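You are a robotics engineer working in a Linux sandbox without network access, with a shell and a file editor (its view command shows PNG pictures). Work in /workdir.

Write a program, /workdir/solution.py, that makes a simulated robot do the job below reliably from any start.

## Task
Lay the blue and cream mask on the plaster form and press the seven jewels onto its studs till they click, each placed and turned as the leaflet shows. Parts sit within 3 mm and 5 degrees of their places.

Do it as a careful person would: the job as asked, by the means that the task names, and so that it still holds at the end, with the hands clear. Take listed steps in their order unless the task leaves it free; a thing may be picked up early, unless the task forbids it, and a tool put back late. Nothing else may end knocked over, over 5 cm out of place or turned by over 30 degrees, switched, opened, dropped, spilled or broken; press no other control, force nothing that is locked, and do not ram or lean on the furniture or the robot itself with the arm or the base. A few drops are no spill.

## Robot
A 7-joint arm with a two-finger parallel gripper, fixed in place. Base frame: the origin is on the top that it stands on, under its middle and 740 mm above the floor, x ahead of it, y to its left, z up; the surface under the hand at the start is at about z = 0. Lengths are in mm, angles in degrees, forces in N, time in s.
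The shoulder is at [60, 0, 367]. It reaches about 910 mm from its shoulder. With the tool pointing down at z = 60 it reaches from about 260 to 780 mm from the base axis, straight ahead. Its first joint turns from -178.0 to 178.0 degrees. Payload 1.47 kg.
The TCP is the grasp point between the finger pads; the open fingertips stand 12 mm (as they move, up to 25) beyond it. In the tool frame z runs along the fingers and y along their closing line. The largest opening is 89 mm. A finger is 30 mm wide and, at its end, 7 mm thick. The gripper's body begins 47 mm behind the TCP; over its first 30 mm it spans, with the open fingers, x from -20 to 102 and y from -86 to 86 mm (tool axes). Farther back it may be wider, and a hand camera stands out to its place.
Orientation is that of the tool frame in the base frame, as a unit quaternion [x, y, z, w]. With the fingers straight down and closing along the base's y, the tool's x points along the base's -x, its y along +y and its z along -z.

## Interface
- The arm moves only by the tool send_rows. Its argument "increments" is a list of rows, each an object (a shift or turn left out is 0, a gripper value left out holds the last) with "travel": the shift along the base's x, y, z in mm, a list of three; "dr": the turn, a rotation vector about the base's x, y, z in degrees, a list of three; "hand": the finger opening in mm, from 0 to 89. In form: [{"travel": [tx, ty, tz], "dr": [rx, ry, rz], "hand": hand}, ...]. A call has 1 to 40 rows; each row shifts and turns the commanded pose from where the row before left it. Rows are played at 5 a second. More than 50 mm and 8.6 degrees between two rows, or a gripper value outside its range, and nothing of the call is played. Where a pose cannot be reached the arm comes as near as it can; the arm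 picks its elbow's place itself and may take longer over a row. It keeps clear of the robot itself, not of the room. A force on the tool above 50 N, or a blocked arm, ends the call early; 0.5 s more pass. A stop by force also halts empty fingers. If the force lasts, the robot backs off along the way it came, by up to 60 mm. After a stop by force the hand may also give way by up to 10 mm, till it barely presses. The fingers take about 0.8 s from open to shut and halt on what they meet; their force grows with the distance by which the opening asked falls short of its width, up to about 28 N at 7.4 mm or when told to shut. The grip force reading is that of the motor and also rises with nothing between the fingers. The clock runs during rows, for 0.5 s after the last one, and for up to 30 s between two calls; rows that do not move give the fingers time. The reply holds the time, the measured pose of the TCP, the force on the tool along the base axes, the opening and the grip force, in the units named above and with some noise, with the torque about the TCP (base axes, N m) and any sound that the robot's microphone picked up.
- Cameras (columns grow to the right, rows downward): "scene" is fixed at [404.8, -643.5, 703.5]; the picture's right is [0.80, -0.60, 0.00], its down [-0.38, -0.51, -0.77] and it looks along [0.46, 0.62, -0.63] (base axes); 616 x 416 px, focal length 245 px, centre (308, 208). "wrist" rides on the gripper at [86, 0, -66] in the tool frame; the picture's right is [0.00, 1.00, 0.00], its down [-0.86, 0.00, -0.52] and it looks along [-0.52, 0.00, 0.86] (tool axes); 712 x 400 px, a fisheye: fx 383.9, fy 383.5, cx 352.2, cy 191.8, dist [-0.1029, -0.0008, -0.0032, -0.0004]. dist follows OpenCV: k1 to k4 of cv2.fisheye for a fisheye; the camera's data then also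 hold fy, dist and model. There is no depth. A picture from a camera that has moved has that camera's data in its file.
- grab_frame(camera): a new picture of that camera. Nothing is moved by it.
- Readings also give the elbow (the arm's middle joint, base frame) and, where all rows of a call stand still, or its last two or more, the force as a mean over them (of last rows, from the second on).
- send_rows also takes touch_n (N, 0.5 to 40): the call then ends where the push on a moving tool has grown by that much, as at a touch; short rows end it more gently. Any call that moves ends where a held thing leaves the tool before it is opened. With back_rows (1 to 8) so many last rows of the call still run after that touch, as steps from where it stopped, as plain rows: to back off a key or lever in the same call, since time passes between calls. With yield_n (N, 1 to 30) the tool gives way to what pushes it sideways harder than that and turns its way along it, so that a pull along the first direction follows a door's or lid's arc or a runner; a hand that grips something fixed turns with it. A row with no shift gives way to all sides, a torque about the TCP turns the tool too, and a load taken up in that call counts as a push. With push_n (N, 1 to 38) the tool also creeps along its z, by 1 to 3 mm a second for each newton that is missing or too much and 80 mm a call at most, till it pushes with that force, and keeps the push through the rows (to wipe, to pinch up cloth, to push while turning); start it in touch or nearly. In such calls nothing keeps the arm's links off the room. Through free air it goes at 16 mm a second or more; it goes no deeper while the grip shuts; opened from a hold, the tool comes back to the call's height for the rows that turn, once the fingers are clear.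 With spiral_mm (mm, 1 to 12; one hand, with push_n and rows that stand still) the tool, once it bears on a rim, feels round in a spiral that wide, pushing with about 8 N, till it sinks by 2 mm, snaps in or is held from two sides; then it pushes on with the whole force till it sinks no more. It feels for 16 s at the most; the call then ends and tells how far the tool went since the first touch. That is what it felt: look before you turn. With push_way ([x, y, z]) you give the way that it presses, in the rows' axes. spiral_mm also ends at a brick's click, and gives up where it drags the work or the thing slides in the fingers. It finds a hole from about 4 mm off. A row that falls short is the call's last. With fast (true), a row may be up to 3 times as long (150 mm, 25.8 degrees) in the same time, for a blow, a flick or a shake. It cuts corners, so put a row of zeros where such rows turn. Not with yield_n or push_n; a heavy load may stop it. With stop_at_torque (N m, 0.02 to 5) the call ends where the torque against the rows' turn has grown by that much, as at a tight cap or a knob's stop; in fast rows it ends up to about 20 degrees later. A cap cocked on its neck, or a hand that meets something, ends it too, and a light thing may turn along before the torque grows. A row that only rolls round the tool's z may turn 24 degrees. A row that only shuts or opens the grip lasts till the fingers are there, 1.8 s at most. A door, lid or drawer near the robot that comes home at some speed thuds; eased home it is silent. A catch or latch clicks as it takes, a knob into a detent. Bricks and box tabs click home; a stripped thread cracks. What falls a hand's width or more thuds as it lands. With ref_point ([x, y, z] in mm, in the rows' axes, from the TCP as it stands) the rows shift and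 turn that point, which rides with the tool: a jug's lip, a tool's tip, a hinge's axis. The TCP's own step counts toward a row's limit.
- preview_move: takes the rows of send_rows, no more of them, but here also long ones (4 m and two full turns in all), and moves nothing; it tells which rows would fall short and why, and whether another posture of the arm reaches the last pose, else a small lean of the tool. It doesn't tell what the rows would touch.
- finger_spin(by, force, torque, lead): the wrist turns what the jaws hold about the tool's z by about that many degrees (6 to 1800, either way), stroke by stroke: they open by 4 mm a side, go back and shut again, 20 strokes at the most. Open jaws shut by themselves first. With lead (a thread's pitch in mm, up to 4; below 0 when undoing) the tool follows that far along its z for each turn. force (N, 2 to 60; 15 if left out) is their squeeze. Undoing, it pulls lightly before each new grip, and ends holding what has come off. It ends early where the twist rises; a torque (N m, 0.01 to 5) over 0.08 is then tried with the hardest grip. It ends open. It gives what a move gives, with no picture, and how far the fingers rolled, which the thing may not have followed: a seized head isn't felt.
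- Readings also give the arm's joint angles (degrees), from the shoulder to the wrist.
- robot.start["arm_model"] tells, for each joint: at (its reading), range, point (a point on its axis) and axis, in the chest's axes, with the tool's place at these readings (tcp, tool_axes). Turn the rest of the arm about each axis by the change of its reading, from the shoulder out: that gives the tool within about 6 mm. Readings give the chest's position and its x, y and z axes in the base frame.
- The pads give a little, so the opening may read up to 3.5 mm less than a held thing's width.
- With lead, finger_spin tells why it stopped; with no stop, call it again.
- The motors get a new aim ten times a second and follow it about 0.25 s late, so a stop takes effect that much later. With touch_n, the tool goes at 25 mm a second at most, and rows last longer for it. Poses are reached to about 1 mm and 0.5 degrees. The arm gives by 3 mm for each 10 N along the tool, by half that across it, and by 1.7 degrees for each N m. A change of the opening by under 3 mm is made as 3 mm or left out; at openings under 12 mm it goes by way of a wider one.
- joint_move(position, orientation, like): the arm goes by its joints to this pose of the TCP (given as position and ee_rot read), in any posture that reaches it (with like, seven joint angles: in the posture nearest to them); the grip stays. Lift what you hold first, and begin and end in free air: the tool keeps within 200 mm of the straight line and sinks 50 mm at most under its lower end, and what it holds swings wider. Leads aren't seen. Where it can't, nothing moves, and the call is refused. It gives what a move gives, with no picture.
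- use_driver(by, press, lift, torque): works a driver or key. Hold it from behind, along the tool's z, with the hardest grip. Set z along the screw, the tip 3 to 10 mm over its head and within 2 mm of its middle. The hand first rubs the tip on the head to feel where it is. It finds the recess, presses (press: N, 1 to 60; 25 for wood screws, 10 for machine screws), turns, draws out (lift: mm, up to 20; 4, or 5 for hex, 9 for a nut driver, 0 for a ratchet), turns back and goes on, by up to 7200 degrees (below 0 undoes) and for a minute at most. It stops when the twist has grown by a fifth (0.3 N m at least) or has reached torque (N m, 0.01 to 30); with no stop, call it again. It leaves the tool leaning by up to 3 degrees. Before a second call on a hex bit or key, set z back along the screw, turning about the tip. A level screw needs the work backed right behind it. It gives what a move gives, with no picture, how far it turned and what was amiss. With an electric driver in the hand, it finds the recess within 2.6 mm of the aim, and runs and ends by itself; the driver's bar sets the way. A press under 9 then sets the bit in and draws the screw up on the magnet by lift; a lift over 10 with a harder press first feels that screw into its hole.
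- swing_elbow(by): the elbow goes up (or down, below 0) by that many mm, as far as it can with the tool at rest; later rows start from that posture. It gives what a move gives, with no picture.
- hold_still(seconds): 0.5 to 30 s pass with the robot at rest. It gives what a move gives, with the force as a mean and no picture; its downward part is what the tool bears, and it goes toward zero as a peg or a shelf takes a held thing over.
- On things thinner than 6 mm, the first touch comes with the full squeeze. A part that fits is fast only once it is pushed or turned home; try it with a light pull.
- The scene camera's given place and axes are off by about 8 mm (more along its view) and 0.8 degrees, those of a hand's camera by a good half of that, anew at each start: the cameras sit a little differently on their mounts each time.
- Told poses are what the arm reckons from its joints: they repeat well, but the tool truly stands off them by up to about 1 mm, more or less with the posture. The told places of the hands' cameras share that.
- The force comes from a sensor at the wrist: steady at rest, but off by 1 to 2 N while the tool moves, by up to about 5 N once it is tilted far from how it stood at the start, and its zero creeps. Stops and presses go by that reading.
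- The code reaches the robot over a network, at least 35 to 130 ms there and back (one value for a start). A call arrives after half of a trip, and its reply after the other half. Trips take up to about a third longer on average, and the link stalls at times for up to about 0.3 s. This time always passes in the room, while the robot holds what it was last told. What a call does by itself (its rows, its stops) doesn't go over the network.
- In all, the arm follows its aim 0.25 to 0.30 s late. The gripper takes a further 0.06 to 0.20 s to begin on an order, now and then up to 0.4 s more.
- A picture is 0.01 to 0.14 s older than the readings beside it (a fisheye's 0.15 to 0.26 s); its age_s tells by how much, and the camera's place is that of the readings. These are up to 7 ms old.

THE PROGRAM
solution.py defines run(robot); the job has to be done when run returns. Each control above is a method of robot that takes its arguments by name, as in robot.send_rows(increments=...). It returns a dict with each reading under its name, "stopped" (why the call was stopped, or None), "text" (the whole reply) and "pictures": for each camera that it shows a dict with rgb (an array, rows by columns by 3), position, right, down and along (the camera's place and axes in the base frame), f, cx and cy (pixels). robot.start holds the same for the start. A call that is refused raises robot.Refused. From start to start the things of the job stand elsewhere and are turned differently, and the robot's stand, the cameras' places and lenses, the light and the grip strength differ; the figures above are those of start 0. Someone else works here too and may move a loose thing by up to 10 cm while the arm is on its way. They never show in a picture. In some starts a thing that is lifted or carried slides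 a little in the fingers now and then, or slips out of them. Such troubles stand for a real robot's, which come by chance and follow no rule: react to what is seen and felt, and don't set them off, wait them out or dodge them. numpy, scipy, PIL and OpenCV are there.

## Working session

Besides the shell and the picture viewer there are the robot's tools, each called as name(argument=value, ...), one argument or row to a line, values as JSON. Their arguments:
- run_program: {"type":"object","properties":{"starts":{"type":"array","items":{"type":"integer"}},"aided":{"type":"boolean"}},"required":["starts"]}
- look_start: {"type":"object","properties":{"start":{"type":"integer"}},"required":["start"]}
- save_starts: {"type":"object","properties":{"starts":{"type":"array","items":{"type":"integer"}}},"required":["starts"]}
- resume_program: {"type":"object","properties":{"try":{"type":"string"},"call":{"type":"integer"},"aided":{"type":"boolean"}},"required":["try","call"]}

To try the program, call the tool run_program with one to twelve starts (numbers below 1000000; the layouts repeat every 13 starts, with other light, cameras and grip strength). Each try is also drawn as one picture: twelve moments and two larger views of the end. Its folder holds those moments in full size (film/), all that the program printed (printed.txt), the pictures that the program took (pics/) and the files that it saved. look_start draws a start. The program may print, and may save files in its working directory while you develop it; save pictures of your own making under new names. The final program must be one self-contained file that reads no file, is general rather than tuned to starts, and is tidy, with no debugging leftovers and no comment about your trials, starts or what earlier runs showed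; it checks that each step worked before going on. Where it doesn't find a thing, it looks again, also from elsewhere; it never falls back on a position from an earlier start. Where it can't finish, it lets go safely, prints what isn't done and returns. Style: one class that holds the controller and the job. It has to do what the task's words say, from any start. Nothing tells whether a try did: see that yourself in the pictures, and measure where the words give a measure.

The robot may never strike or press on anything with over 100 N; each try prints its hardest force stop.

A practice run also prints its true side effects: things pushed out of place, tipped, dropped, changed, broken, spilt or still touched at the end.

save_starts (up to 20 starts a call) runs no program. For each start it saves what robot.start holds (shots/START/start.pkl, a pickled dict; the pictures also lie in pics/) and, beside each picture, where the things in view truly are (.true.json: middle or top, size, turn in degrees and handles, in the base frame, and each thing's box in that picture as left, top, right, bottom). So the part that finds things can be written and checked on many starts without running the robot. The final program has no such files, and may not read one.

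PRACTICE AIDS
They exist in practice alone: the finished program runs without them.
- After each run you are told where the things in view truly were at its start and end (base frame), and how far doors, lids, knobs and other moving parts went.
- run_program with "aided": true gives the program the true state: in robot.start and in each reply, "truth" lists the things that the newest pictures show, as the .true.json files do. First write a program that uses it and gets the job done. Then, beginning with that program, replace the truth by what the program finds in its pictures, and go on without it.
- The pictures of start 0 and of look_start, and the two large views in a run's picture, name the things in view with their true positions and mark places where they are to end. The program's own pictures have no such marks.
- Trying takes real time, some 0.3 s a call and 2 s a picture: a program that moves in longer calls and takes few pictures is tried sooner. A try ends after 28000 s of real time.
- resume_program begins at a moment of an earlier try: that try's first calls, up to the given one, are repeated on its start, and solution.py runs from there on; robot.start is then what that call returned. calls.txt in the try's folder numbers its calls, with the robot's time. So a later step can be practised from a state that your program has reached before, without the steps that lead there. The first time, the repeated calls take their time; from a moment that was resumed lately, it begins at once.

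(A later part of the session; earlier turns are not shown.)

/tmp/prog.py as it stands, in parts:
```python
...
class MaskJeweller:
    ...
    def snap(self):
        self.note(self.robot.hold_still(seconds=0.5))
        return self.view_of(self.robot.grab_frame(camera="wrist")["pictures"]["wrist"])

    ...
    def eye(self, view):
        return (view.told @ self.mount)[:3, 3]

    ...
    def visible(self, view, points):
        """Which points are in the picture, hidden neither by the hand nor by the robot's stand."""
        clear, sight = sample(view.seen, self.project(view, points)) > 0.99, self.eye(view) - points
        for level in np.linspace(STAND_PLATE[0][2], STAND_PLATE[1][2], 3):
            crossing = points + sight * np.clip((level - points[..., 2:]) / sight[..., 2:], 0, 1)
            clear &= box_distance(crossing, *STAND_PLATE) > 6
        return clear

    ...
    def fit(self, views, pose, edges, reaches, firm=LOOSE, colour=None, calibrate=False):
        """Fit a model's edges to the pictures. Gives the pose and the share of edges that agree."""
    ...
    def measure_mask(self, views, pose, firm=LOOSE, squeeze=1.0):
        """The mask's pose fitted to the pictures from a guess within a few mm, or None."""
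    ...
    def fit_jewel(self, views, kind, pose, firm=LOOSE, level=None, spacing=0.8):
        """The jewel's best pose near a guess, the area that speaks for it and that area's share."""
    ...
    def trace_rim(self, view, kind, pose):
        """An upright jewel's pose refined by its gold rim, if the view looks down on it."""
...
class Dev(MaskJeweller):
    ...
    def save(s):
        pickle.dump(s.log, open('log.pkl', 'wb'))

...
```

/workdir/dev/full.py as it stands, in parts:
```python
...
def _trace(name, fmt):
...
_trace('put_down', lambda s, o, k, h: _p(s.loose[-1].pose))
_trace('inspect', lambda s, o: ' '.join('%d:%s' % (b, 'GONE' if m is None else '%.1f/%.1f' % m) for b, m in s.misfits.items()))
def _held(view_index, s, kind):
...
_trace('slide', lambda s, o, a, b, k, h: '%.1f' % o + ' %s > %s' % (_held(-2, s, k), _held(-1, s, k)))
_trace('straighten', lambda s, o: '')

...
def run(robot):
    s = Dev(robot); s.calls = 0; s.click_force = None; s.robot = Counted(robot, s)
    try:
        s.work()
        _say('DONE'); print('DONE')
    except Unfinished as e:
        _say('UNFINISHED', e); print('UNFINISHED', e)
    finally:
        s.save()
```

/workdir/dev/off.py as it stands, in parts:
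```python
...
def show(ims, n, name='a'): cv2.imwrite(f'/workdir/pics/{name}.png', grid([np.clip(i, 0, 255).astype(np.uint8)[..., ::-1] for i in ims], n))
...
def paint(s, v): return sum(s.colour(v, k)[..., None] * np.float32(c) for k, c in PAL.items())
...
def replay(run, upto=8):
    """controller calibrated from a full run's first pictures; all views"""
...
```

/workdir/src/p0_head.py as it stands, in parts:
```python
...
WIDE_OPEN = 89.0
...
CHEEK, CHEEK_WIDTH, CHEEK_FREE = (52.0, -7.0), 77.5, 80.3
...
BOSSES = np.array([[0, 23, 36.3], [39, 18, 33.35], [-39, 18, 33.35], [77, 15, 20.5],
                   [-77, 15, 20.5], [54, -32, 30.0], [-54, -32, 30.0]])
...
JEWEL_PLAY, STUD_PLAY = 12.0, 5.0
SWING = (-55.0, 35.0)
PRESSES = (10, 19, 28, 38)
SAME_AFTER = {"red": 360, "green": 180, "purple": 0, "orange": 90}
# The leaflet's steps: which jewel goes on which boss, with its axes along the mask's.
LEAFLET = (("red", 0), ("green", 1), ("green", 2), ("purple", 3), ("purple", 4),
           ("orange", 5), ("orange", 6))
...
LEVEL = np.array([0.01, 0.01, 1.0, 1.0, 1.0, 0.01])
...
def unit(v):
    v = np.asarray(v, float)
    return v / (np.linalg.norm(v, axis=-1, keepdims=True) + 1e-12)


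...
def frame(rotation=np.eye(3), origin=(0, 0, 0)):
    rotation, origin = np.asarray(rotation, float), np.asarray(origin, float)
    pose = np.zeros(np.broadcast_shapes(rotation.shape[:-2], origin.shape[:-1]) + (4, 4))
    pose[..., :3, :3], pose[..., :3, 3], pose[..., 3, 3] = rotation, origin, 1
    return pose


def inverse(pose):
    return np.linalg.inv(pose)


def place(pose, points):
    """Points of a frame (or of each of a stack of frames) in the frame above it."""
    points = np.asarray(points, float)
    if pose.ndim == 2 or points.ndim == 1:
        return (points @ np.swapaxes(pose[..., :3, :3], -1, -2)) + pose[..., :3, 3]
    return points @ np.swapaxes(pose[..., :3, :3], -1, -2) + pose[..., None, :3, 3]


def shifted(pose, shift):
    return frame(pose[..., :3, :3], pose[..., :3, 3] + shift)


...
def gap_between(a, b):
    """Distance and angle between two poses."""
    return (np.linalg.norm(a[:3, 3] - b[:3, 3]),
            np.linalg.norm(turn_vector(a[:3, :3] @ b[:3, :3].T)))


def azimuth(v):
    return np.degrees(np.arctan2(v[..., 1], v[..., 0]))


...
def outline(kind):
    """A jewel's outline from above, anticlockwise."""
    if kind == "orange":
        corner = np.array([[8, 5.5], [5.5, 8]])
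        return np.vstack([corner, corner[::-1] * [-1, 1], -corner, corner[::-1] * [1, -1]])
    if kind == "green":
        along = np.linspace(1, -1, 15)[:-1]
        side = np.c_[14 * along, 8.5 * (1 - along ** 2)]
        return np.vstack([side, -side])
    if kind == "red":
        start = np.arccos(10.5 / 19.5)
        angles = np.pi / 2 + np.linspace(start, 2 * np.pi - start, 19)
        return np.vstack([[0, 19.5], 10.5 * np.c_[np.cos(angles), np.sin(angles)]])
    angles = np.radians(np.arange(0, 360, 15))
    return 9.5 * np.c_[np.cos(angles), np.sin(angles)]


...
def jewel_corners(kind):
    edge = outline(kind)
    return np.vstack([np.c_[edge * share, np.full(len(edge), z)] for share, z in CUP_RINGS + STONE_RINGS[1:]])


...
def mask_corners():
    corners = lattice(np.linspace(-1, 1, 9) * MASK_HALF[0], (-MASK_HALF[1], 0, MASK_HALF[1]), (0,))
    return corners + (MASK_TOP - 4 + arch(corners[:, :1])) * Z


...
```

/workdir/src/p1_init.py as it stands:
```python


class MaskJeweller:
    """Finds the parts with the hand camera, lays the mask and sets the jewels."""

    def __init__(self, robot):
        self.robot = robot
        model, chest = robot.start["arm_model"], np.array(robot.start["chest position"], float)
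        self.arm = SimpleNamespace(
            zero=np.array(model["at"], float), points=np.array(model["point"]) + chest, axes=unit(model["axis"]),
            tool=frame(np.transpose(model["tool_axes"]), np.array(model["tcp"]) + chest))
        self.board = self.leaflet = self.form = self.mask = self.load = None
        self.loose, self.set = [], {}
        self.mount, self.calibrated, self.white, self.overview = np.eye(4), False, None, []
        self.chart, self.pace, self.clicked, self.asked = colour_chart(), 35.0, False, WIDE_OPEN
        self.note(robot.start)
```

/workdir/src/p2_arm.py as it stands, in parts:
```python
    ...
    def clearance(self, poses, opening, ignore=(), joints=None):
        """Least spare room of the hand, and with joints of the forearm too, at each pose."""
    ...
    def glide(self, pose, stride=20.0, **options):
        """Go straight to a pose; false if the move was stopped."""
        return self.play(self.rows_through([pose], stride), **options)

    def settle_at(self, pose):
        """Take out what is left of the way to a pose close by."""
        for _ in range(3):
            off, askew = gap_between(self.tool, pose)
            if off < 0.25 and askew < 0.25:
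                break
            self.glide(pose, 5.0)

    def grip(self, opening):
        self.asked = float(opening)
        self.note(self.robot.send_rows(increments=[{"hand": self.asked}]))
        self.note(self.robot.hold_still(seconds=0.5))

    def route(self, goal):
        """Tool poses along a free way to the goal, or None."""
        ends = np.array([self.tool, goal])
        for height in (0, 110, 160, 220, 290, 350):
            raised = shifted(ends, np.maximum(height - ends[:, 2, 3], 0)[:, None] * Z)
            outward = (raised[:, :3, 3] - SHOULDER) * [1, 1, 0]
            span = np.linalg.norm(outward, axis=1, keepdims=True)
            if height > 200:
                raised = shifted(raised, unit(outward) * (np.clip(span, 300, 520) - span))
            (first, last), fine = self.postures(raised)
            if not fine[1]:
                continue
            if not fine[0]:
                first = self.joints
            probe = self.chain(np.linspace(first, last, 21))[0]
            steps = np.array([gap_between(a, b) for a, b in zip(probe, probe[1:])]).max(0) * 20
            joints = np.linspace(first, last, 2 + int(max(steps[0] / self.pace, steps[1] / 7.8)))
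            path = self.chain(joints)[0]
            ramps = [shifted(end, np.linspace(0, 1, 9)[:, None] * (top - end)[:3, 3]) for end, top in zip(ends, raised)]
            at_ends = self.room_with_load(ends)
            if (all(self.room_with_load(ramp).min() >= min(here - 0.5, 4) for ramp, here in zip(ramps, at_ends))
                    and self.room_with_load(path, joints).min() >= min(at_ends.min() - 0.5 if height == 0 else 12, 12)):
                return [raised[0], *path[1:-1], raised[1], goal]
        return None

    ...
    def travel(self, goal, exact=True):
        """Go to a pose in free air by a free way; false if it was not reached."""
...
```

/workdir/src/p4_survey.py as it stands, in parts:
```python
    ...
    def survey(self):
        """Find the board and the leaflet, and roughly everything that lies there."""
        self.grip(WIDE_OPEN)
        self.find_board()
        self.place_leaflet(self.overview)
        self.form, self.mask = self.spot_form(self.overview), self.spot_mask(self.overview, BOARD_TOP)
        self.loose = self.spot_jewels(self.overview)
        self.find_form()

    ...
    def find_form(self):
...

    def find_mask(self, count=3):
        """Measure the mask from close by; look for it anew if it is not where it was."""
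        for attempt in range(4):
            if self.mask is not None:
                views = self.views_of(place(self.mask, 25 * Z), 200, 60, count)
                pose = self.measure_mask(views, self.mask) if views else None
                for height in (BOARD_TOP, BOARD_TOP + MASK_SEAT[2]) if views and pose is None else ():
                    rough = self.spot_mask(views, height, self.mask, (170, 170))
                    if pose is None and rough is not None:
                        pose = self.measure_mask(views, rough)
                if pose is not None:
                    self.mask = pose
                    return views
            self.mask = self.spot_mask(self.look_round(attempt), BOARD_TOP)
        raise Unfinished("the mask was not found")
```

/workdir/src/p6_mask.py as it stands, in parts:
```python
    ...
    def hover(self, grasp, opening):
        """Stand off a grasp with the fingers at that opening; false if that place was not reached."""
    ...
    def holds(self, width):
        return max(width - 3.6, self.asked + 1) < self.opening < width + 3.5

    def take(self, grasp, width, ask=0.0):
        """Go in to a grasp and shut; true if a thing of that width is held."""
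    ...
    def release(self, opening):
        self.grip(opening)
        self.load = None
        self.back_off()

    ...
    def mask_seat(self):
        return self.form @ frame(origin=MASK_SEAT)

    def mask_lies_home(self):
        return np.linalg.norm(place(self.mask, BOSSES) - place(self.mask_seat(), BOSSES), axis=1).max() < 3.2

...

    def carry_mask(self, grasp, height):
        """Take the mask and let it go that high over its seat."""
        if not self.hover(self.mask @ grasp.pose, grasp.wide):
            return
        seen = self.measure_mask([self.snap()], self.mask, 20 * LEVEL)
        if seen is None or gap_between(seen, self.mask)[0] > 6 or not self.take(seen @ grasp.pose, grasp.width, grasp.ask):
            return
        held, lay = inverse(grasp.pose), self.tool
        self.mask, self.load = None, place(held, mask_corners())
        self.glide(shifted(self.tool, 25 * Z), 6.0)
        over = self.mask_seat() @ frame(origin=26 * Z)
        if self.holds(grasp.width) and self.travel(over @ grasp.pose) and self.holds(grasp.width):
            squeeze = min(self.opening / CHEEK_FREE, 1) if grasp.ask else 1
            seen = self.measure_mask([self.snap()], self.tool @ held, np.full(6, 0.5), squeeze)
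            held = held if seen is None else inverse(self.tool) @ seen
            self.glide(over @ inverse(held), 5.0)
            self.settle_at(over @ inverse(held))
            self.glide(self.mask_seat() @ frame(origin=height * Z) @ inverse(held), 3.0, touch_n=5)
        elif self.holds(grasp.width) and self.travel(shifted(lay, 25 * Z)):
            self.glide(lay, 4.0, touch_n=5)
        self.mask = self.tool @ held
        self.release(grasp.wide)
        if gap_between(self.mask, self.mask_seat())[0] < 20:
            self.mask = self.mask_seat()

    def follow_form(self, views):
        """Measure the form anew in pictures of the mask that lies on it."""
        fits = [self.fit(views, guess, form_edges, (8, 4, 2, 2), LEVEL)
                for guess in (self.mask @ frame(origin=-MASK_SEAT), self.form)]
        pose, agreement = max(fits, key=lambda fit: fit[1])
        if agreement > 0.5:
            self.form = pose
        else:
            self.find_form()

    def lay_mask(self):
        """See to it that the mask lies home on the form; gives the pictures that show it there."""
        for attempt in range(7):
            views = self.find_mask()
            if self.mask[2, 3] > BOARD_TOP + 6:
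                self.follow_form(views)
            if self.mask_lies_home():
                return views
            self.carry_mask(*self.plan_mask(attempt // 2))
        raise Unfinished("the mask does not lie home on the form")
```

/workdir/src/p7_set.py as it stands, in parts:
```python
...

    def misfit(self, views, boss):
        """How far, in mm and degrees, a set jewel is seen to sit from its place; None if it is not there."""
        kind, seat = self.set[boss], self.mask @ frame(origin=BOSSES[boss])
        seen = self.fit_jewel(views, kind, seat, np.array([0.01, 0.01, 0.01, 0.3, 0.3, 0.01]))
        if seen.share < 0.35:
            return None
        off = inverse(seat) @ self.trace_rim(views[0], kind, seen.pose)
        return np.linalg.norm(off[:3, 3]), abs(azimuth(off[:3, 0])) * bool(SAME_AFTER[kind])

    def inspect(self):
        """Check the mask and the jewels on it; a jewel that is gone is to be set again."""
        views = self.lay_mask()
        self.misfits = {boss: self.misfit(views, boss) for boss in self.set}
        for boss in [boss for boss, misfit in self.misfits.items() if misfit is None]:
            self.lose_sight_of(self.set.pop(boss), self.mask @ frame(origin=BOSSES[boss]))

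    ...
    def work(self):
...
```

View /workdir/pics/a.png

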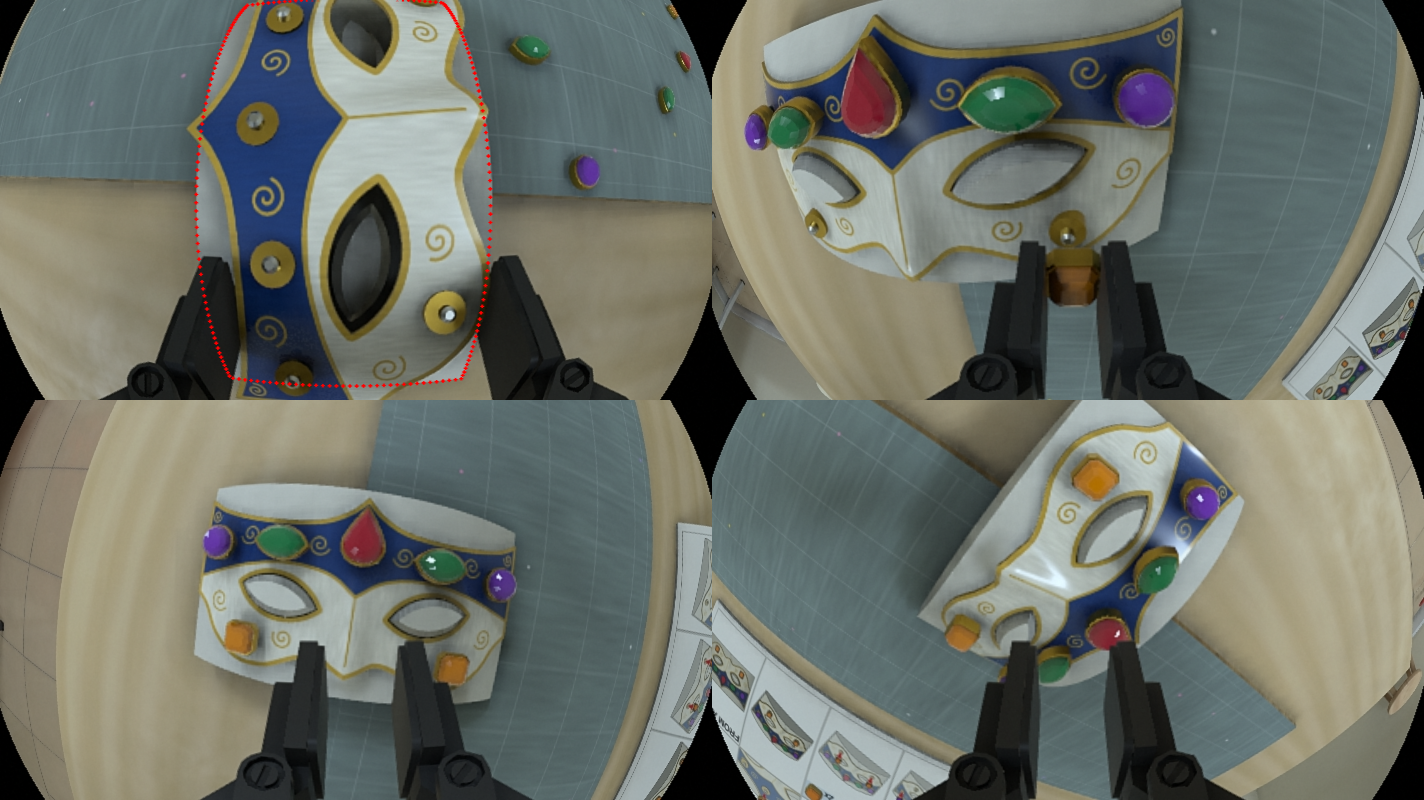

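```bash
cd /workdir && cat > dev/t1.py <<'EOF'
from dev.off import *
s,get,L=replay('018_start3')
for n,idx in enumerate(((38,39,40),(44,45),(49,50),(54,55),(59,60),(64,65),(69,70),(74,75))):
    V=[get(i) for i in idx]; s.set={b:k for k,b in LEAFLET[:n]}
    s.mask=s.measure_mask(V,L[74]['state']['mask'])
    row=[]
    for k,b in LEAFLET:
        seat=s.mask@frame(origin=BOSSES[b])
        f=s.fit_jewel(V,k,seat,np.array([0.01,0.01,0.01,.3,.3,.01]))
        row.append('%s%.2f %s'%('*' if b in s.set else ' ',f.share,(inverse(seat)@s.trace_rim(V[0],k,f.pose))[:3,3].round(1) if b in s.set else ''))
    print(n,s.mask[:3,3].round(1),'%.2f'%s.agreement,' '.join(row))
show([V[0].rgb,V[1].rgb,paint(s,V[0]),paint(s,V[1])],2)
EOF
dev/py dev/t1.py
```

```text
0 [ 597.1 -157.7   23.1] 0.90  -0.50   -0.39   -0.40   -0.43   -0.18   0.02   0.04 
1 [ 597.3 -157.7   22. ] 0.78 *0.57 [-0.1 -0.9  0.6]  -0.53   -0.42   -0.52   -0.45   0.03   0.08 
2 [ 596.9 -158.4   23.7] 0.96 *0.47 [ 0.2 -1.7  0.5] *0.65 [-0.3 -0.4  0.8]  -0.15   -0.46   -0.25   0.01   0.02 
3 [ 596.8 -158.6   23.8] 0.97 *0.46 [ 0.1 -1.7  0.1] *0.68 [-0.4 -0.4  0.6] *0.44 [-6.8  7.4 -9.7]  -0.46   -0.24   0.01   0.00 
4 [ 596.8 -158.5   23.8] 0.97 *0.46 [ 0.2 -1.7  0.4] *0.66 [-0.3 -0.4  0.4] *0.44 [-8.3  7.2 -9.4] *0.56 [-0.4 -0.2  0.8]  -0.20   0.04   0.01 
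5 [ 596.9 -158.3   23.3] 0.97 *0.44 [ 0.2 -1.6  0.2] *0.67 [-0.1 -0.3  0.4] *0.42 [-5.6  4.8 -6.3] *0.55 [-0.3 -0.2  1.3] *0.31 [-4.8  2.7 -3.9]  0.01   -0.00 
6 [ 597.3 -158.2   23.9] 0.98 *0.59 [-0.1 -1.3  0.2] *0.61 [-0.5 -0.   0.2] *0.62 [0.3 0.  0.1] *0.43 [-0.7 -0.1  0.6] *0.27 [ 0.1 -0.  -0.2] *0.38 [-1.6  1.3 -0.8]  0.06 
7 [ 597.3 -158.3   22.2] 0.96 *0.47 [ 0.1 -1.2  0.2] *0.58 [ 0.1  0.1 -0.3] *0.69 [-0.   0.1 -0. ] *0.27 [ 2.5  0.4 -5.3] *0.53 [-0.5  0.1  0.1] *0.46 [-1.1  1.  -0.9] *0.68 [ 0.2  0.2 -2.1]
```

View /workdir/pics/a.png

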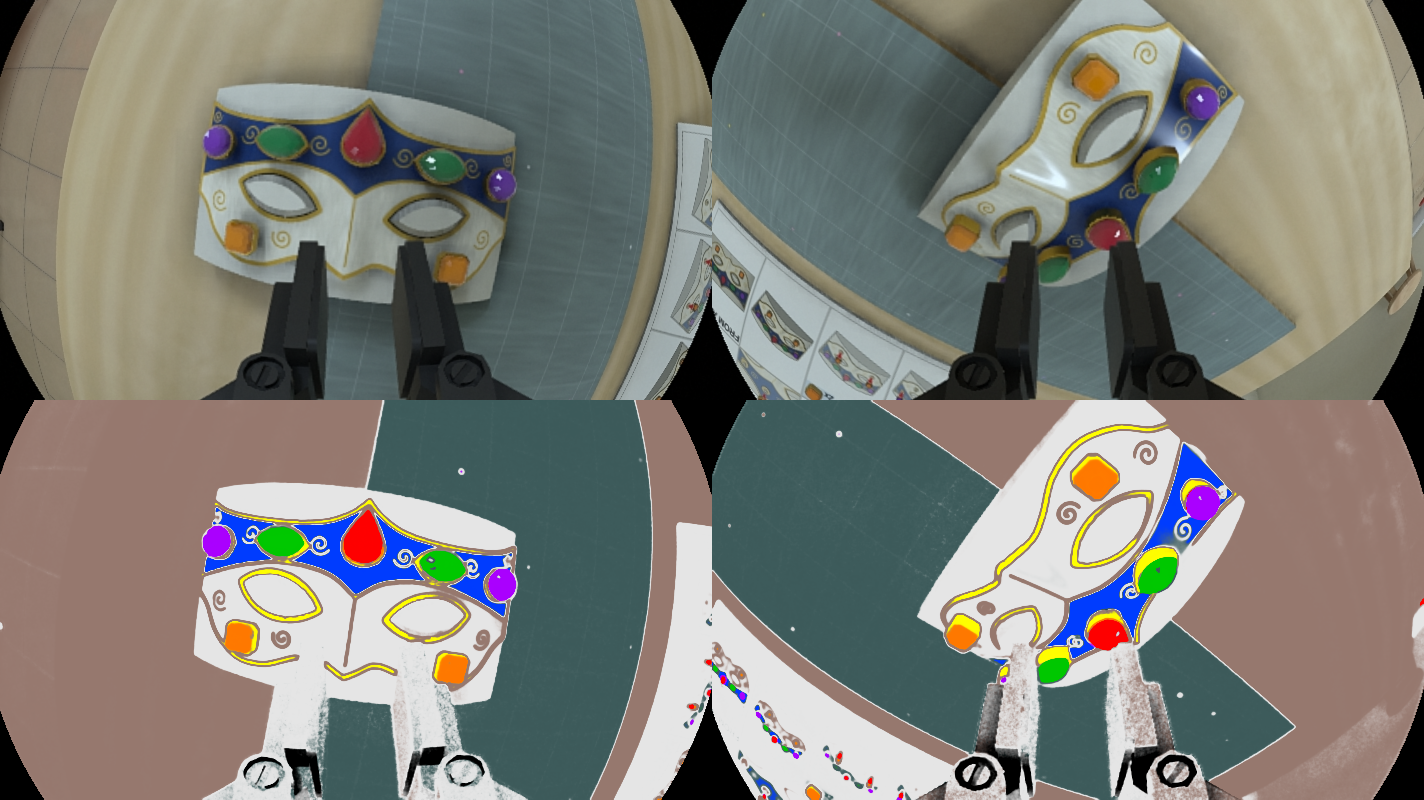

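```bash
cd /workdir && cat > dev/sub.py <<'EOF'
def sub(f,a,b,n=1):
    f='/workdir/src/'+f if '/' not in f else f
    t=open(f).read(); assert t.count(a)==n,(f,a,t.count(a)); open(f,'w').write(t.replace(a,b))
def cut(f,a,b,new):
    """replace from the start of a up to the start of b (None: to the end)"""
    f='/workdir/src/'+f if '/' not in f else f
    t=open(f).read(); i=t.index(a); j=len(t) if b is None else t.index(b,i+1); open(f,'w').write(t[:i]+new+t[j:])
EOF
dev/py - <<'EOF'
from dev.sub import *
sub('p0_head.py','return np.vstack([[0, 19.5], 10.5 * np.c_[np.cos(angles), np.sin(angles)]])','return np.vstack([[0, 19.5], 10.5 * np.c_[np.cos(angles), np.sin(angles)]]) - [0, 1.4]')
cut('p7_set.py','    def misfit(self','    def inspect(self','''    def misfit(self, views, boss):
        """How far, in mm and degrees, a set jewel is seen to sit from its place; None if it is not there."""
        kind, seat = self.set[boss], self.mask @ frame(origin=BOSSES[boss])
        view = max(views, key=lambda view: unit(place(inverse(seat), self.eye(view)))[2]
                   + self.visible(view, place(seat, jewel_corners(kind))).mean())
        seen = self.fit_jewel([view], kind, seat, np.array([0.1, 0.1, 10, 10, 10, 0.02]))
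        self.shares.append(seen.share)
        if seen.share < 0.17:
            return None
        off = inverse(seat) @ self.trace_rim(view, kind, seen.pose)
        return np.linalg.norm(off[:3, 3]), abs(azimuth(off[:3, 0])) * bool(SAME_AFTER[kind])

''')
sub('p7_set.py','''        views = self.lay_mask()
''','''        views = self.lay_mask()
        self.shares = []
''')
sub('p4_survey.py','''        """Measure the mask from close by; look for it anew if it is not where it was."""
''','''        """Measure the mask from close by; look for it anew if it is not where it was."""
        self.open_wide()
''')
sub('p4_survey.py','def find_mask(self, count=3):','def find_mask(self):')
sub('p4_survey.py','200, 60, count)','200, 60, 3)')
sub('p4_survey.py','        self.grip(WIDE_OPEN)\n','        self.open_wide()\n')
sub('p2_arm.py','''    def route(self, goal):''','''    def open_wide(self):
        """Take the fingers out of the camera's way, where there is room for that."""
        if self.opening < WIDE_OPEN - 3 and self.clearance(self.tool, WIDE_OPEN) > 3:
            self.grip(WIDE_OPEN)

    def route(self, goal):''')
cut('p6_mask.py','    def carry_mask(self','    def follow_form(self','''    def carry_mask(self, grasp, height):
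        """Take the mask and let it go that high over its seat."""
        if not self.hover(self.mask @ grasp.pose, grasp.wide):
            return
        seen = self.measure_mask([self.snap()], self.mask, 20 * LEVEL)
        if seen is None or gap_between(seen, self.mask)[0] > 6 or not self.take(seen @ grasp.pose, grasp.width, grasp.ask):
            return
        held, lay, form_is_there = inverse(self.tool) @ seen, self.tool, True
        self.mask, self.load = None, place(held, mask_corners())
        self.glide(shifted(self.tool, 25 * Z), 6.0)
        over = self.mask_seat() @ frame(origin=26 * Z)
        arrived = self.holds(grasp.width) and self.travel(over @ inverse(held)) and self.holds(grasp.width)
        if arrived:
            view, squeeze = self.snap(), min(self.opening / CHEEK_FREE, 1) if grasp.ask else 1
            seen = self.measure_mask([view], self.tool @ held, np.full(6, 0.5), squeeze)
            held = held if seen is None else inverse(self.tool) @ seen
            self.form_agreement = self.fit([view], self.form, form_edges, (8, 4, 2), 20 * LEVEL)[1]
            form_is_there = self.form_agreement > 0.25
        if arrived and form_is_there:
            self.glide(over @ inverse(held), 5.0)
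            self.settle_at(over @ inverse(held))
            self.glide(self.mask_seat() @ frame(origin=height * Z) @ inverse(held), 3.0, touch_n=5)
        elif self.holds(grasp.width) and self.travel(shifted(lay, 25 * Z)):
            self.glide(lay, 4.0, touch_n=5)
        self.mask = self.tool @ held
        self.release(grasp.wide)
        if gap_between(self.mask, self.mask_seat())[0] < 20:
            self.mask = self.mask_seat()
        if not form_is_there:
            self.find_form()

''')
t=open('src/p7_set.py').read()
t+='''
    def withdraw(self):
        """Set down whatever is still held and take the hand well clear of the work."""
        if self.load is not None:
            self.glide(shifted(self.tool, -self.tool[2, 3] * Z), 5.0, touch_n=4)
            self.release(min(self.opening + JEWEL_PLAY, WIDE_OPEN))
        self.glide(shifted(self.tool, max(180 - self.tool[2, 3], 0) * Z))

    def run(self):
        try:
            self.work()
        except (Unfinished, self.robot.Refused) as trouble:
            print(f"Stopped: {trouble}.")
        self.withdraw()
        faults = [] if self.laid else ["the mask is not on the form"]
        for kind, boss in LEAFLET:
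            if boss not in self.set:
                faults.append(f"a {kind} jewel is not on its stud")
            elif np.any(np.greater(self.misfits.get(boss, (0, 0)), TOLERANCE)):
                faults.append(f"a {kind} jewel sits askew")
        print(f"Not done: {'; '.join(faults)}." if faults else "Done: the mask is on the form with all seven jewels.")
'''
open('src/p7_set.py','w').write(t)
sub('p6_mask.py','''            if self.mask_lies_home():
                return views''','''            self.laid = self.mask_lies_home()
            if self.laid:
                return views''')
sub('p1_init.py','self.loose, self.set = [], {}','self.loose, self.set, self.misfits, self.laid = [], {}, {}, False')
sub('p0_head.py','PRESSES = (10, 19, 28, 38)\n','PRESSES = (10, 19, 28, 38)\nTOLERANCE = (3.0, 5.0)\n')
sub('dev/full.py',"for b, m in s.misfits.items()))","for b, m in s.misfits.items()) + ' least share %.2f' % min(s.shares + [1]))")
sub('dev/full.py',"_trace('straighten'","_trace('carry_mask', lambda s, o, *a: 'form agreement %.2f' % getattr(s, 'form_agreement', -1))\n_trace('straighten'")
cut('dev/full.py','    try:\n        s.work()',None,'''    try:
        s.run()
    finally:
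        s.save()
''')
EOF
dev/mk.sh full
```

```text
(no output)
```

run_program(
  starts=[0,1,8,5],
  aided=true,
)

```text
start 0: the program ran to its end; ended at 819 s after 443 calls; force stops 0; side effects: none; picture: runs/020_start0/film.png
truly, at the start (base frame, mm): plaster face form middle [249.0, 519.0, 37.0], turned -42.0 degrees; blue and cream mask middle [334.0, 765.0, 32.0], turned 98.0 degrees; red teardrop jewel middle [449.0, 264.0, 7.0], turned -135.0 degrees; green pointed jewel middle [267.0, 299.0, 16.0], turned -166.0 degrees; green pointed jewel middle [231.0, 206.0, 16.0], turned -24.0 degrees; purple round jewel middle [307.0, 315.0, 16.0], turned 1.0 degrees; purple round jewel middle [405.0, 496.0, 16.0], turned -14.0 degrees; orange square jewel middle [167.0, 315.0, 16.0], turned -175.0 degrees; orange square jewel middle [322.0, 149.0, 16.0], turned 106.0 degrees; jewel project board middle [295.0, 540.0, 5.0], turned -90.0 degrees
truly, at the end (base frame, mm): plaster face form middle [249.0, 519.0, 37.0], turned -42.0 degrees; blue and cream mask middle [250.0, 520.0, 46.0], turned -42.0 degrees; red teardrop jewel middle [385.0, 245.0, 16.0], turned 148.0 degrees; green pointed jewel middle [267.0, 299.0, 16.0], turned -166.0 degrees; green pointed jewel middle [231.0, 206.0, 16.0], turned -24.0 degrees; purple round jewel middle [307.0, 315.0, 16.0], turned 1.0 degrees; orange square jewel middle [167.0, 315.0, 16.0], turned -175.0 degrees; orange square jewel middle [322.0, 149.0, 16.0], turned 106.0 degrees; jewel project board middle [295.0, 540.0, 5.0], turned -90.0 degrees; jewel leaflet middle [571.0, 543.0, 133.0], turned -94.0 degrees
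Stopped: a red jewel would not go onto its stud.
Not done: a red jewel is not on its stud; a green jewel is not on its stud; a green jewel is not on its stud; a purple jewel is not on its stud; a purple jewel is not on its stud; a orange jewel is not on its stud; a orange jewel is not on its stud.

start 1: the program ran to its end; ended at 781 s after 408 calls; force stops 0; side effects: none; picture: runs/020_start1/film.png
truly, at the start (base frame, mm): plaster face form middle [425.0, 155.0, 36.0], turned -79.0 degrees; blue and cream mask middle [145.0, 315.0, 32.0], turned -174.0 degrees; red teardrop jewel middle [710.0, 171.0, 16.0], turned 150.0 degrees; green pointed jewel middle [635.0, 229.0, 16.0], turned -34.0 degrees; green pointed jewel middle [722.0, 403.0, 16.0], turned -168.0 degrees; purple round jewel middle [653.0, 406.0, 16.0], turned 177.0 degrees; purple round jewel middle [426.0, 292.0, 16.0], turned -39.0 degrees; orange square jewel middle [712.0, 251.0, 16.0], turned -78.0 degrees; orange square jewel middle [517.0, 268.0, 16.0], turned 127.0 degrees; jewel leaflet middle [333.0, 569.0, 133.0], turned -1.0 degrees; jewel project board middle [380.0, 289.0, 5.0], turned 2.0 degrees
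truly, at the end (base frame, mm): plaster face form middle [425.0, 155.0, 36.0], turned -79.0 degrees; blue and cream mask middle [427.0, 155.0, 46.0], turned -79.0 degrees; red teardrop jewel middle [316.0, 351.0, 16.0], turned -15.0 degrees; green pointed jewel middle [635.0, 229.0, 16.0], turned -34.0 degrees; green pointed jewel middle [722.0, 403.0, 16.0], turned -168.0 degrees; purple round jewel middle [653.0, 406.0, 16.0], turned 177.0 degrees; purple round jewel middle [426.0, 292.0, 16.0], turned -39.0 degrees; orange square jewel middle [712.0, 251.0, 16.0], turned -78.0 degrees; orange square jewel middle [517.0, 268.0, 16.0], turned 127.0 degrees; jewel leaflet middle [333.0, 569.0, 133.0], turned -1.0 degrees; jewel project board middle [380.0, 289.0, 5.0], turned 2.0 degrees
Stopped: a red jewel would not go onto its stud.
Not done: a red jewel is not on its stud; a green jewel is not on its stud; a green jewel is not on its stud; a purple jewel is not on its stud; a purple jewel is not on its stud; a orange jewel is not on its stud; a orange jewel is not on its stud.

start 8: the program ran to its end; ended at 844 s after 472 calls; force stops 1, the hardest at 50 N; side effects: none; picture: runs/020_start8/film.png
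truly, at the start (base frame, mm): plaster face form middle [429.0, -44.0, 37.0], turned 121.0 degrees; blue and cream mask middle [267.0, 103.0, 32.0], turned -37.0 degrees; red teardrop jewel middle [713.0, -304.0, 16.0], turned -141.0 degrees; green pointed jewel middle [593.0, -401.0, 8.0], turned 109.0 degrees; green pointed jewel middle [759.0, -125.0, 8.0], turned -64.0 degrees; purple round jewel middle [402.0, -187.0, 11.0], turned 8.0 degrees; purple round jewel middle [565.0, -141.0, 16.0], turned 22.0 degrees; orange square jewel middle [635.0, -231.0, 16.0], turned -97.0 degrees; orange square jewel middle [518.0, -329.0, 8.0], turned 18.0 degrees
truly, at the end (base frame, mm): plaster face form middle [429.0, -44.0, 37.0], turned 121.0 degrees; blue and cream mask middle [427.0, -45.0, 46.0], turned 121.0 degrees; red teardrop jewel middle [405.0, -58.0, 67.0], turned 122.0 degrees; green pointed jewel middle [527.0, -237.0, 16.0], turned 99.0 degrees; green pointed jewel middle [333.0, 190.0, 17.0], turned 131.0 degrees; purple round jewel middle [402.0, -187.0, 11.0], turned 8.0 degrees; purple round jewel middle [565.0, -141.0, 16.0], turned 22.0 degrees; orange square jewel middle [635.0, -231.0, 16.0], turned -97.0 degrees; orange square jewel middle [518.0, -329.0, 8.0], turned 18.0 degrees; jewel project board middle [460.0, -51.0, 5.0], turned -43.0 degrees; jewel leaflet middle [705.0, 96.0, 133.0], turned -43.0 degrees
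Stopped: a green jewel would not go onto its stud.
Not done: a green jewel is not on its stud; a green jewel is not on its stud; a purple jewel is not on its stud; a purple jewel is not on its stud; a orange jewel is not on its stud; a orange jewel is not on its stud.

start 5: the program ran to its end; ended at 450 s after 288 calls; force stops 0; side effects: none; picture: runs/020_start5/film.png
truly, at the start (base frame, mm): plaster face form middle [302.0, 231.0, 37.0], turned -77.0 degrees; blue and cream mask middle [14.0, 276.0, 32.0], turned 6.0 degrees; red teardrop jewel middle [666.0, 295.0, 13.0], turned 111.0 degrees; green pointed jewel middle [187.0, 185.0, 16.0], turned 144.0 degrees; green pointed jewel middle [435.0, 159.0, 13.0], turned 59.0 degrees; purple round jewel middle [554.0, 258.0, 16.0], turned -50.0 degrees; purple round jewel middle [402.0, 288.0, 16.0], turned 36.0 degrees; orange square jewel middle [506.0, 350.0, 16.0], turned -145.0 degrees; orange square jewel middle [589.0, 361.0, 16.0], turned -106.0 degrees
truly, at the end (base frame, mm): plaster face form middle [302.0, 231.0, 37.0], turned -77.0 degrees; blue and cream mask middle [304.0, 231.0, 46.0], turned -77.0 degrees; red teardrop jewel middle [722.0, 294.0, 7.0], turned 129.0 degrees; green pointed jewel middle [187.0, 185.0, 16.0], turned 144.0 degrees; green pointed jewel middle [435.0, 159.0, 13.0], turned 59.0 degrees; purple round jewel middle [554.0, 258.0, 16.0], turned -50.0 degrees; purple round jewel middle [402.0, 288.0, 16.0], turned 36.0 degrees; orange square jewel middle [506.0, 350.0, 16.0], turned -145.0 degrees; orange square jewel middle [589.0, 361.0, 16.0], turned -106.0 degrees; jewel project board middle [260.0, 295.0, 5.0], turned 0.0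 degrees; jewel leaflet middle [269.0, 581.0, 133.0], turned 0.0 degrees
Stopped: the mask does not lie home on the form.
Not done: the mask is not on the form; a red jewel is not on its stud; a green jewel is not on its stud; a green jewel is not on its stud; a purple jewel is not on its stud; a purple jewel is not on its stud; a orange jewel is not on its stud; a orange jewel is not on its stud.
```

```bash
cd /workdir; for s in 0 1; do echo == $s; grep -v straighten runs/020_start$s/trace.txt | cut -c1-170 | head -48; done
```

```text
== 0
[21|8] find_form [247.8 518.4   9.7] yaw -42.0 tilt 0.2{plaste [249 519  37] y-42 t0}
[30|11] identify purple [403.6 495.5   8.6] yaw -0.8 tilt 0.8 share 0.65 views 3{purple [405 496  16] y-14 t0}
[41|14] identify purple [306.  314.4   8.3] yaw -0.0 tilt 0.7 share 0.66 views 3{purple [307 315  16] y1 t0}
[50|17] identify green [265.9 298.3   8.2] yaw 14.4 tilt 0.4 share 0.77 views 3{green  [267 299  16] y-166 t0}
[59|20] identify green [230.1 205.7   8.3] yaw 154.2 tilt 0.2 share 0.78 views 3{green  [231 206  16] y-24 t0}
[68|23] identify orange [321.2 148.5   8. ] yaw 17.8 tilt 0.1 share 0.75 views 3{orange [322 149  16] y106 t0}
[79|26] identify red [450.1 261.3  12.8] yaw -134.7 tilt 178.4 share 0.86 views 3{red te [449 264   7] y-135 t180}
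[88|29] identify orange [165.9 314.2   7.6] yaw 2.9 tilt 0.3 share 0.82 views 3{orange [167 315  16] y-175 t0}
[101|32] find_mask [332.8 764.3   8.9] yaw 97.3 tilt 0.2{blue a [334 765  32] y98 t0} 0.95
[101|32] plan_mask 0 78 6
[104|33] measure_mask moved [ 0.3 -0.5  0.1] [-0.   0.1 -0.1] 0.99
[111|33] take True want 77.5 got 76.5
[118|34] measure_mask moved [ 1.1 -0.9  0.2] [ 0.2  0.1 -0.1] 0.89
[126|34] carry_mask form agreement 0.63
[135|37] find_mask [249.3 519.8  22.9] yaw -42.0 tilt 0.4{blue a [250 520  46] y-42 t0} 0.91
[135|37] follow_form rel seat [ 0.8  0.4 -0.6] [-0.3  0.4 -0.1]
[135|37] plan_righting red tilt 178 hand 38 pitch 140
[149|38] take True want 20.9 got 20.8
[155|38] put_down [382.3 241.1   9. ] yaw 0.0 tilt 0.0
[164|41] identify red [383.5 242.9  21.9] yaw -11.7 tilt 179.9 share 0.80 views 3{red te [384 240  16] y-11 t180}
[164|41] plan_righting red tilt 180 hand 40 pitch 140
[174|42] take True want 20.9 got 21.2
[180|42] put_down [383.4 240.8   9. ] yaw 0.0 tilt 0.0
[189|45] identify red [381.8 237.9  21.9] yaw 157.2 tilt 177.9 share 0.81 views 3{red te [383 241  16] y158 t180}
[189|45] plan_righting red tilt 178 hand 38 pitch 140
[201|46] take True want 20.9 got 20.8
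[207|46] put_down [382.1 241.4   9. ] yaw 0.0 tilt 0.0
[216|49] identify red [380.5 236.9  21.9] yaw -36.2 tilt 178.6 share 0.83 views 3{red te [379 235  16] y-37 t180}
[216|49] plan_righting red tilt 179 hand 39 pitch 140
[226|50] take True want 21.0 got 20.8
[232|50] put_down [382.6 240.8   9. ] yaw 0.0 tilt 0.0
[241|53] identify red [380.9 236.1  21.8] yaw 135.6 tilt 178.8 share 0.82 views 3{red te [383 239  16] y134 t180}
[241|53] plan_righting red tilt 179 hand 39 pitch 140
[251|54] take True want 20.9 got 20.8
[257|54] put_down [383.4 241.1   9. ] yaw 0.0 tilt 0.0
[266|57] identify red [382.2 237.3  22.2] yaw 7.7 tilt 179.2 share 0.77 views 3{red te [383 235  16] y8 t180}
[266|57] plan_righting red tilt 179 hand 40 pitch 140
[278|58] take True want 20.9 got 20.8
[284|58] put_down [381.9 240.4   9. ] yaw 0.0 tilt 0.0
[293|61] identify red [381.8 239.9  21.9] yaw -67.4 tilt 176.5 share 0.84 views 3{red te [380 239  16] y-68 t180}
[293|61] plan_righting red tilt 177 hand 37 pitch 140
[303|62] take True want 21.0 got 20.8
[305|62] play stopped: stopped in row 18: the held thing left the tool; the commanded pose is now the measured one
[305|62] travel FAILED [383.4 241.5  67.2] yaw 66.8 tilt 145.0 stopped in row 18: the held thing left the tool; the commanded pose is now the measured one
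[308|62] put_down [383.4 241.6   9. ] yaw 0.0 tilt 0.0
[319|65] identify red [391.1 232.3  20.1] yaw -144.1 tilt 89.9 share 0.70 views 3{red te [387 237  23] y-144 t90}
[319|65] plan_righting red tilt 90 hand 40 pitch 50
[329|66] take True want 20.9 got 21.2
== 1
[26|8] find_form [425.1 157.4   9.9] yaw -79.1 tilt 5.0{plaste [425 155  36] y-79 t5}
[35|11] identify purple [426.  290.9   8.8] yaw 1.0 tilt 1.6 share 0.64 views 3{purple [426 292  16] y-39 t0}
[44|14] identify orange [516.7 267.2   8.5] yaw 36.1 tilt 0.0 share 0.55 views 3{orange [517 268  16] y127 t0}
[53|17] identify green [634.5 228.5   8.5] yaw 145.6 tilt 0.1 share 0.73 views 3{green  [635 229  16] y-34 t0}
[64|20] identify red [711.1 173.6   9. ] yaw 151.7 tilt 1.5 share 0.67 views 3{red te [710 171  16] y150 t0}
[73|23] identify orange [711.5 250.5   8.8] yaw 7.9 tilt 0.7 share 0.71 views 3{orange [712 251  16] y-78 t0}
[82|26] identify green [722.5 401.4   9.3] yaw 12.0 tilt 2.0 share 0.74 views 3{green  [722 403  16] y-168 t0}
[91|29] identify purple [653.  405.    9.4] yaw -2.0 tilt 1.5 share 0.64 views 3{purple [653 406  16] y177 t0}
[100|32] find_mask [144.9 315.1   9.4] yaw -174.1 tilt 0.3{blue a [145 315  32] y-174 t0} 0.98
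[100|32] plan_mask 0 78 6
[103|33] measure_mask moved [-0.5 -0.   0.1] [0. 0. 0.] 0.99
[110|33] take True want 77.5 got 75.9
[117|34] measure_mask moved [ 0.7 -0.3  0.2] [ 0.5 -0.3 -0.3] 0.89
[125|34] carry_mask form agreement 0.74
[134|37] find_mask [427.1 156.3  23.2] yaw -79.1 tilt 5.4{blue a [427 155  46] y-79 t5} 0.94
[134|37] follow_form rel seat [-0.2  0.5 -0.3] [ 0.2  0.1 -0.1]
[146|38] take True want 20.9 got 20.9
[150|39] play stopped: stopped in row 7: the held thing left the tool; the commanded pose is now the measured one
[150|39] travel FAILED [448.6 153.3 101.2] yaw 26.1 tilt 174.7 stopped in row 7: the held thing left the tool; the commanded pose is now the measured one
[161|42] identify red [692.1 108.1  12.8] yaw 18.6 tilt 179.6 share 0.40 views 3{red te [693 106   7] y20 t180}
[161|42] plan_righting red tilt 180 hand 40 pitch 140
[166|43] take_jewel FAILED
[178|47] look_round (0, 3)
[185|49] play stopped: stopped in row 24: the arm was blocked (hand on something outside); the commanded pose is now the measured one
[185|49] travel FAILED [680.8  67.1  44.8] yaw -27.0 tilt 113.9 stopped in row 24: the arm was blocked (hand on something outside); the commanded pose is now the measured
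[188|50] identify red [741.6  36.2  13.7] yaw 71.3 tilt 174.6 share 0.79 views 3{red te [745  36   7] y71 t180}
[188|50] plan_righting red tilt 175 hand 63 pitch 120
[193|51] take_jewel FAILED
[202|54] identify red [741.5  36.3  13.5] yaw 71.3 tilt 178.9 share 0.44 views 3{red te [745  36   7] y71 t180}
[202|54] plan_righting red tilt 179 hand 39 pitch 140
[212|55] take True want 20.9 got 20.9
[220|55] put_down [355.3 377.6   9. ] yaw 0.0 tilt 0.0
[229|58] identify red [356. 377.  23.] yaw -52.9 tilt 171.1 share 0.70 views 3{red te [354 376  16] y-53 t180}
[229|58] plan_righting red tilt 171 hand 42 pitch 130
[232|59] take_jewel FAILED
[241|62] identify red [356.5 377.7  22.4] yaw -52.9 tilt 177.1 share 0.79 views 3{red te [354 376  16] y-53 t180}
[241|62] plan_righting red tilt 177 hand 37 pitch 140
[251|63] take True want 21.0 got 20.9
[257|63] put_down [355.  377.8   9. ] yaw 0.0 tilt 0.0
[266|66] identify red [354.  376.4  23.1] yaw -45.1 tilt 171.5 share 0.46 views 3{red te [352 375  16] y-46 t180}
[266|66] plan_righting red tilt 172 hand 42 pitch 130
[277|67] take True want 20.9 got 20.9
[283|67] put_down [334.4 376.6   9. ] yaw 0.0 tilt 0.0
[294|70] identify green [332.4 375.7  22.2] yaw -149.8 tilt 178.9 share 0.59 views 3{red te [335 377  16] y129 t180}
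[294|70] plan_righting green tilt 179 hand 40 pitch 140
[310|71] take False want 17.0 got 28.8
[310|71] take_jewel FAILED
[319|74] identify red [332.2 375.3  22.8] yaw 130.4 tilt 170.9 share 0.79 views 3{red te [335 377  16] y129 t180}
```

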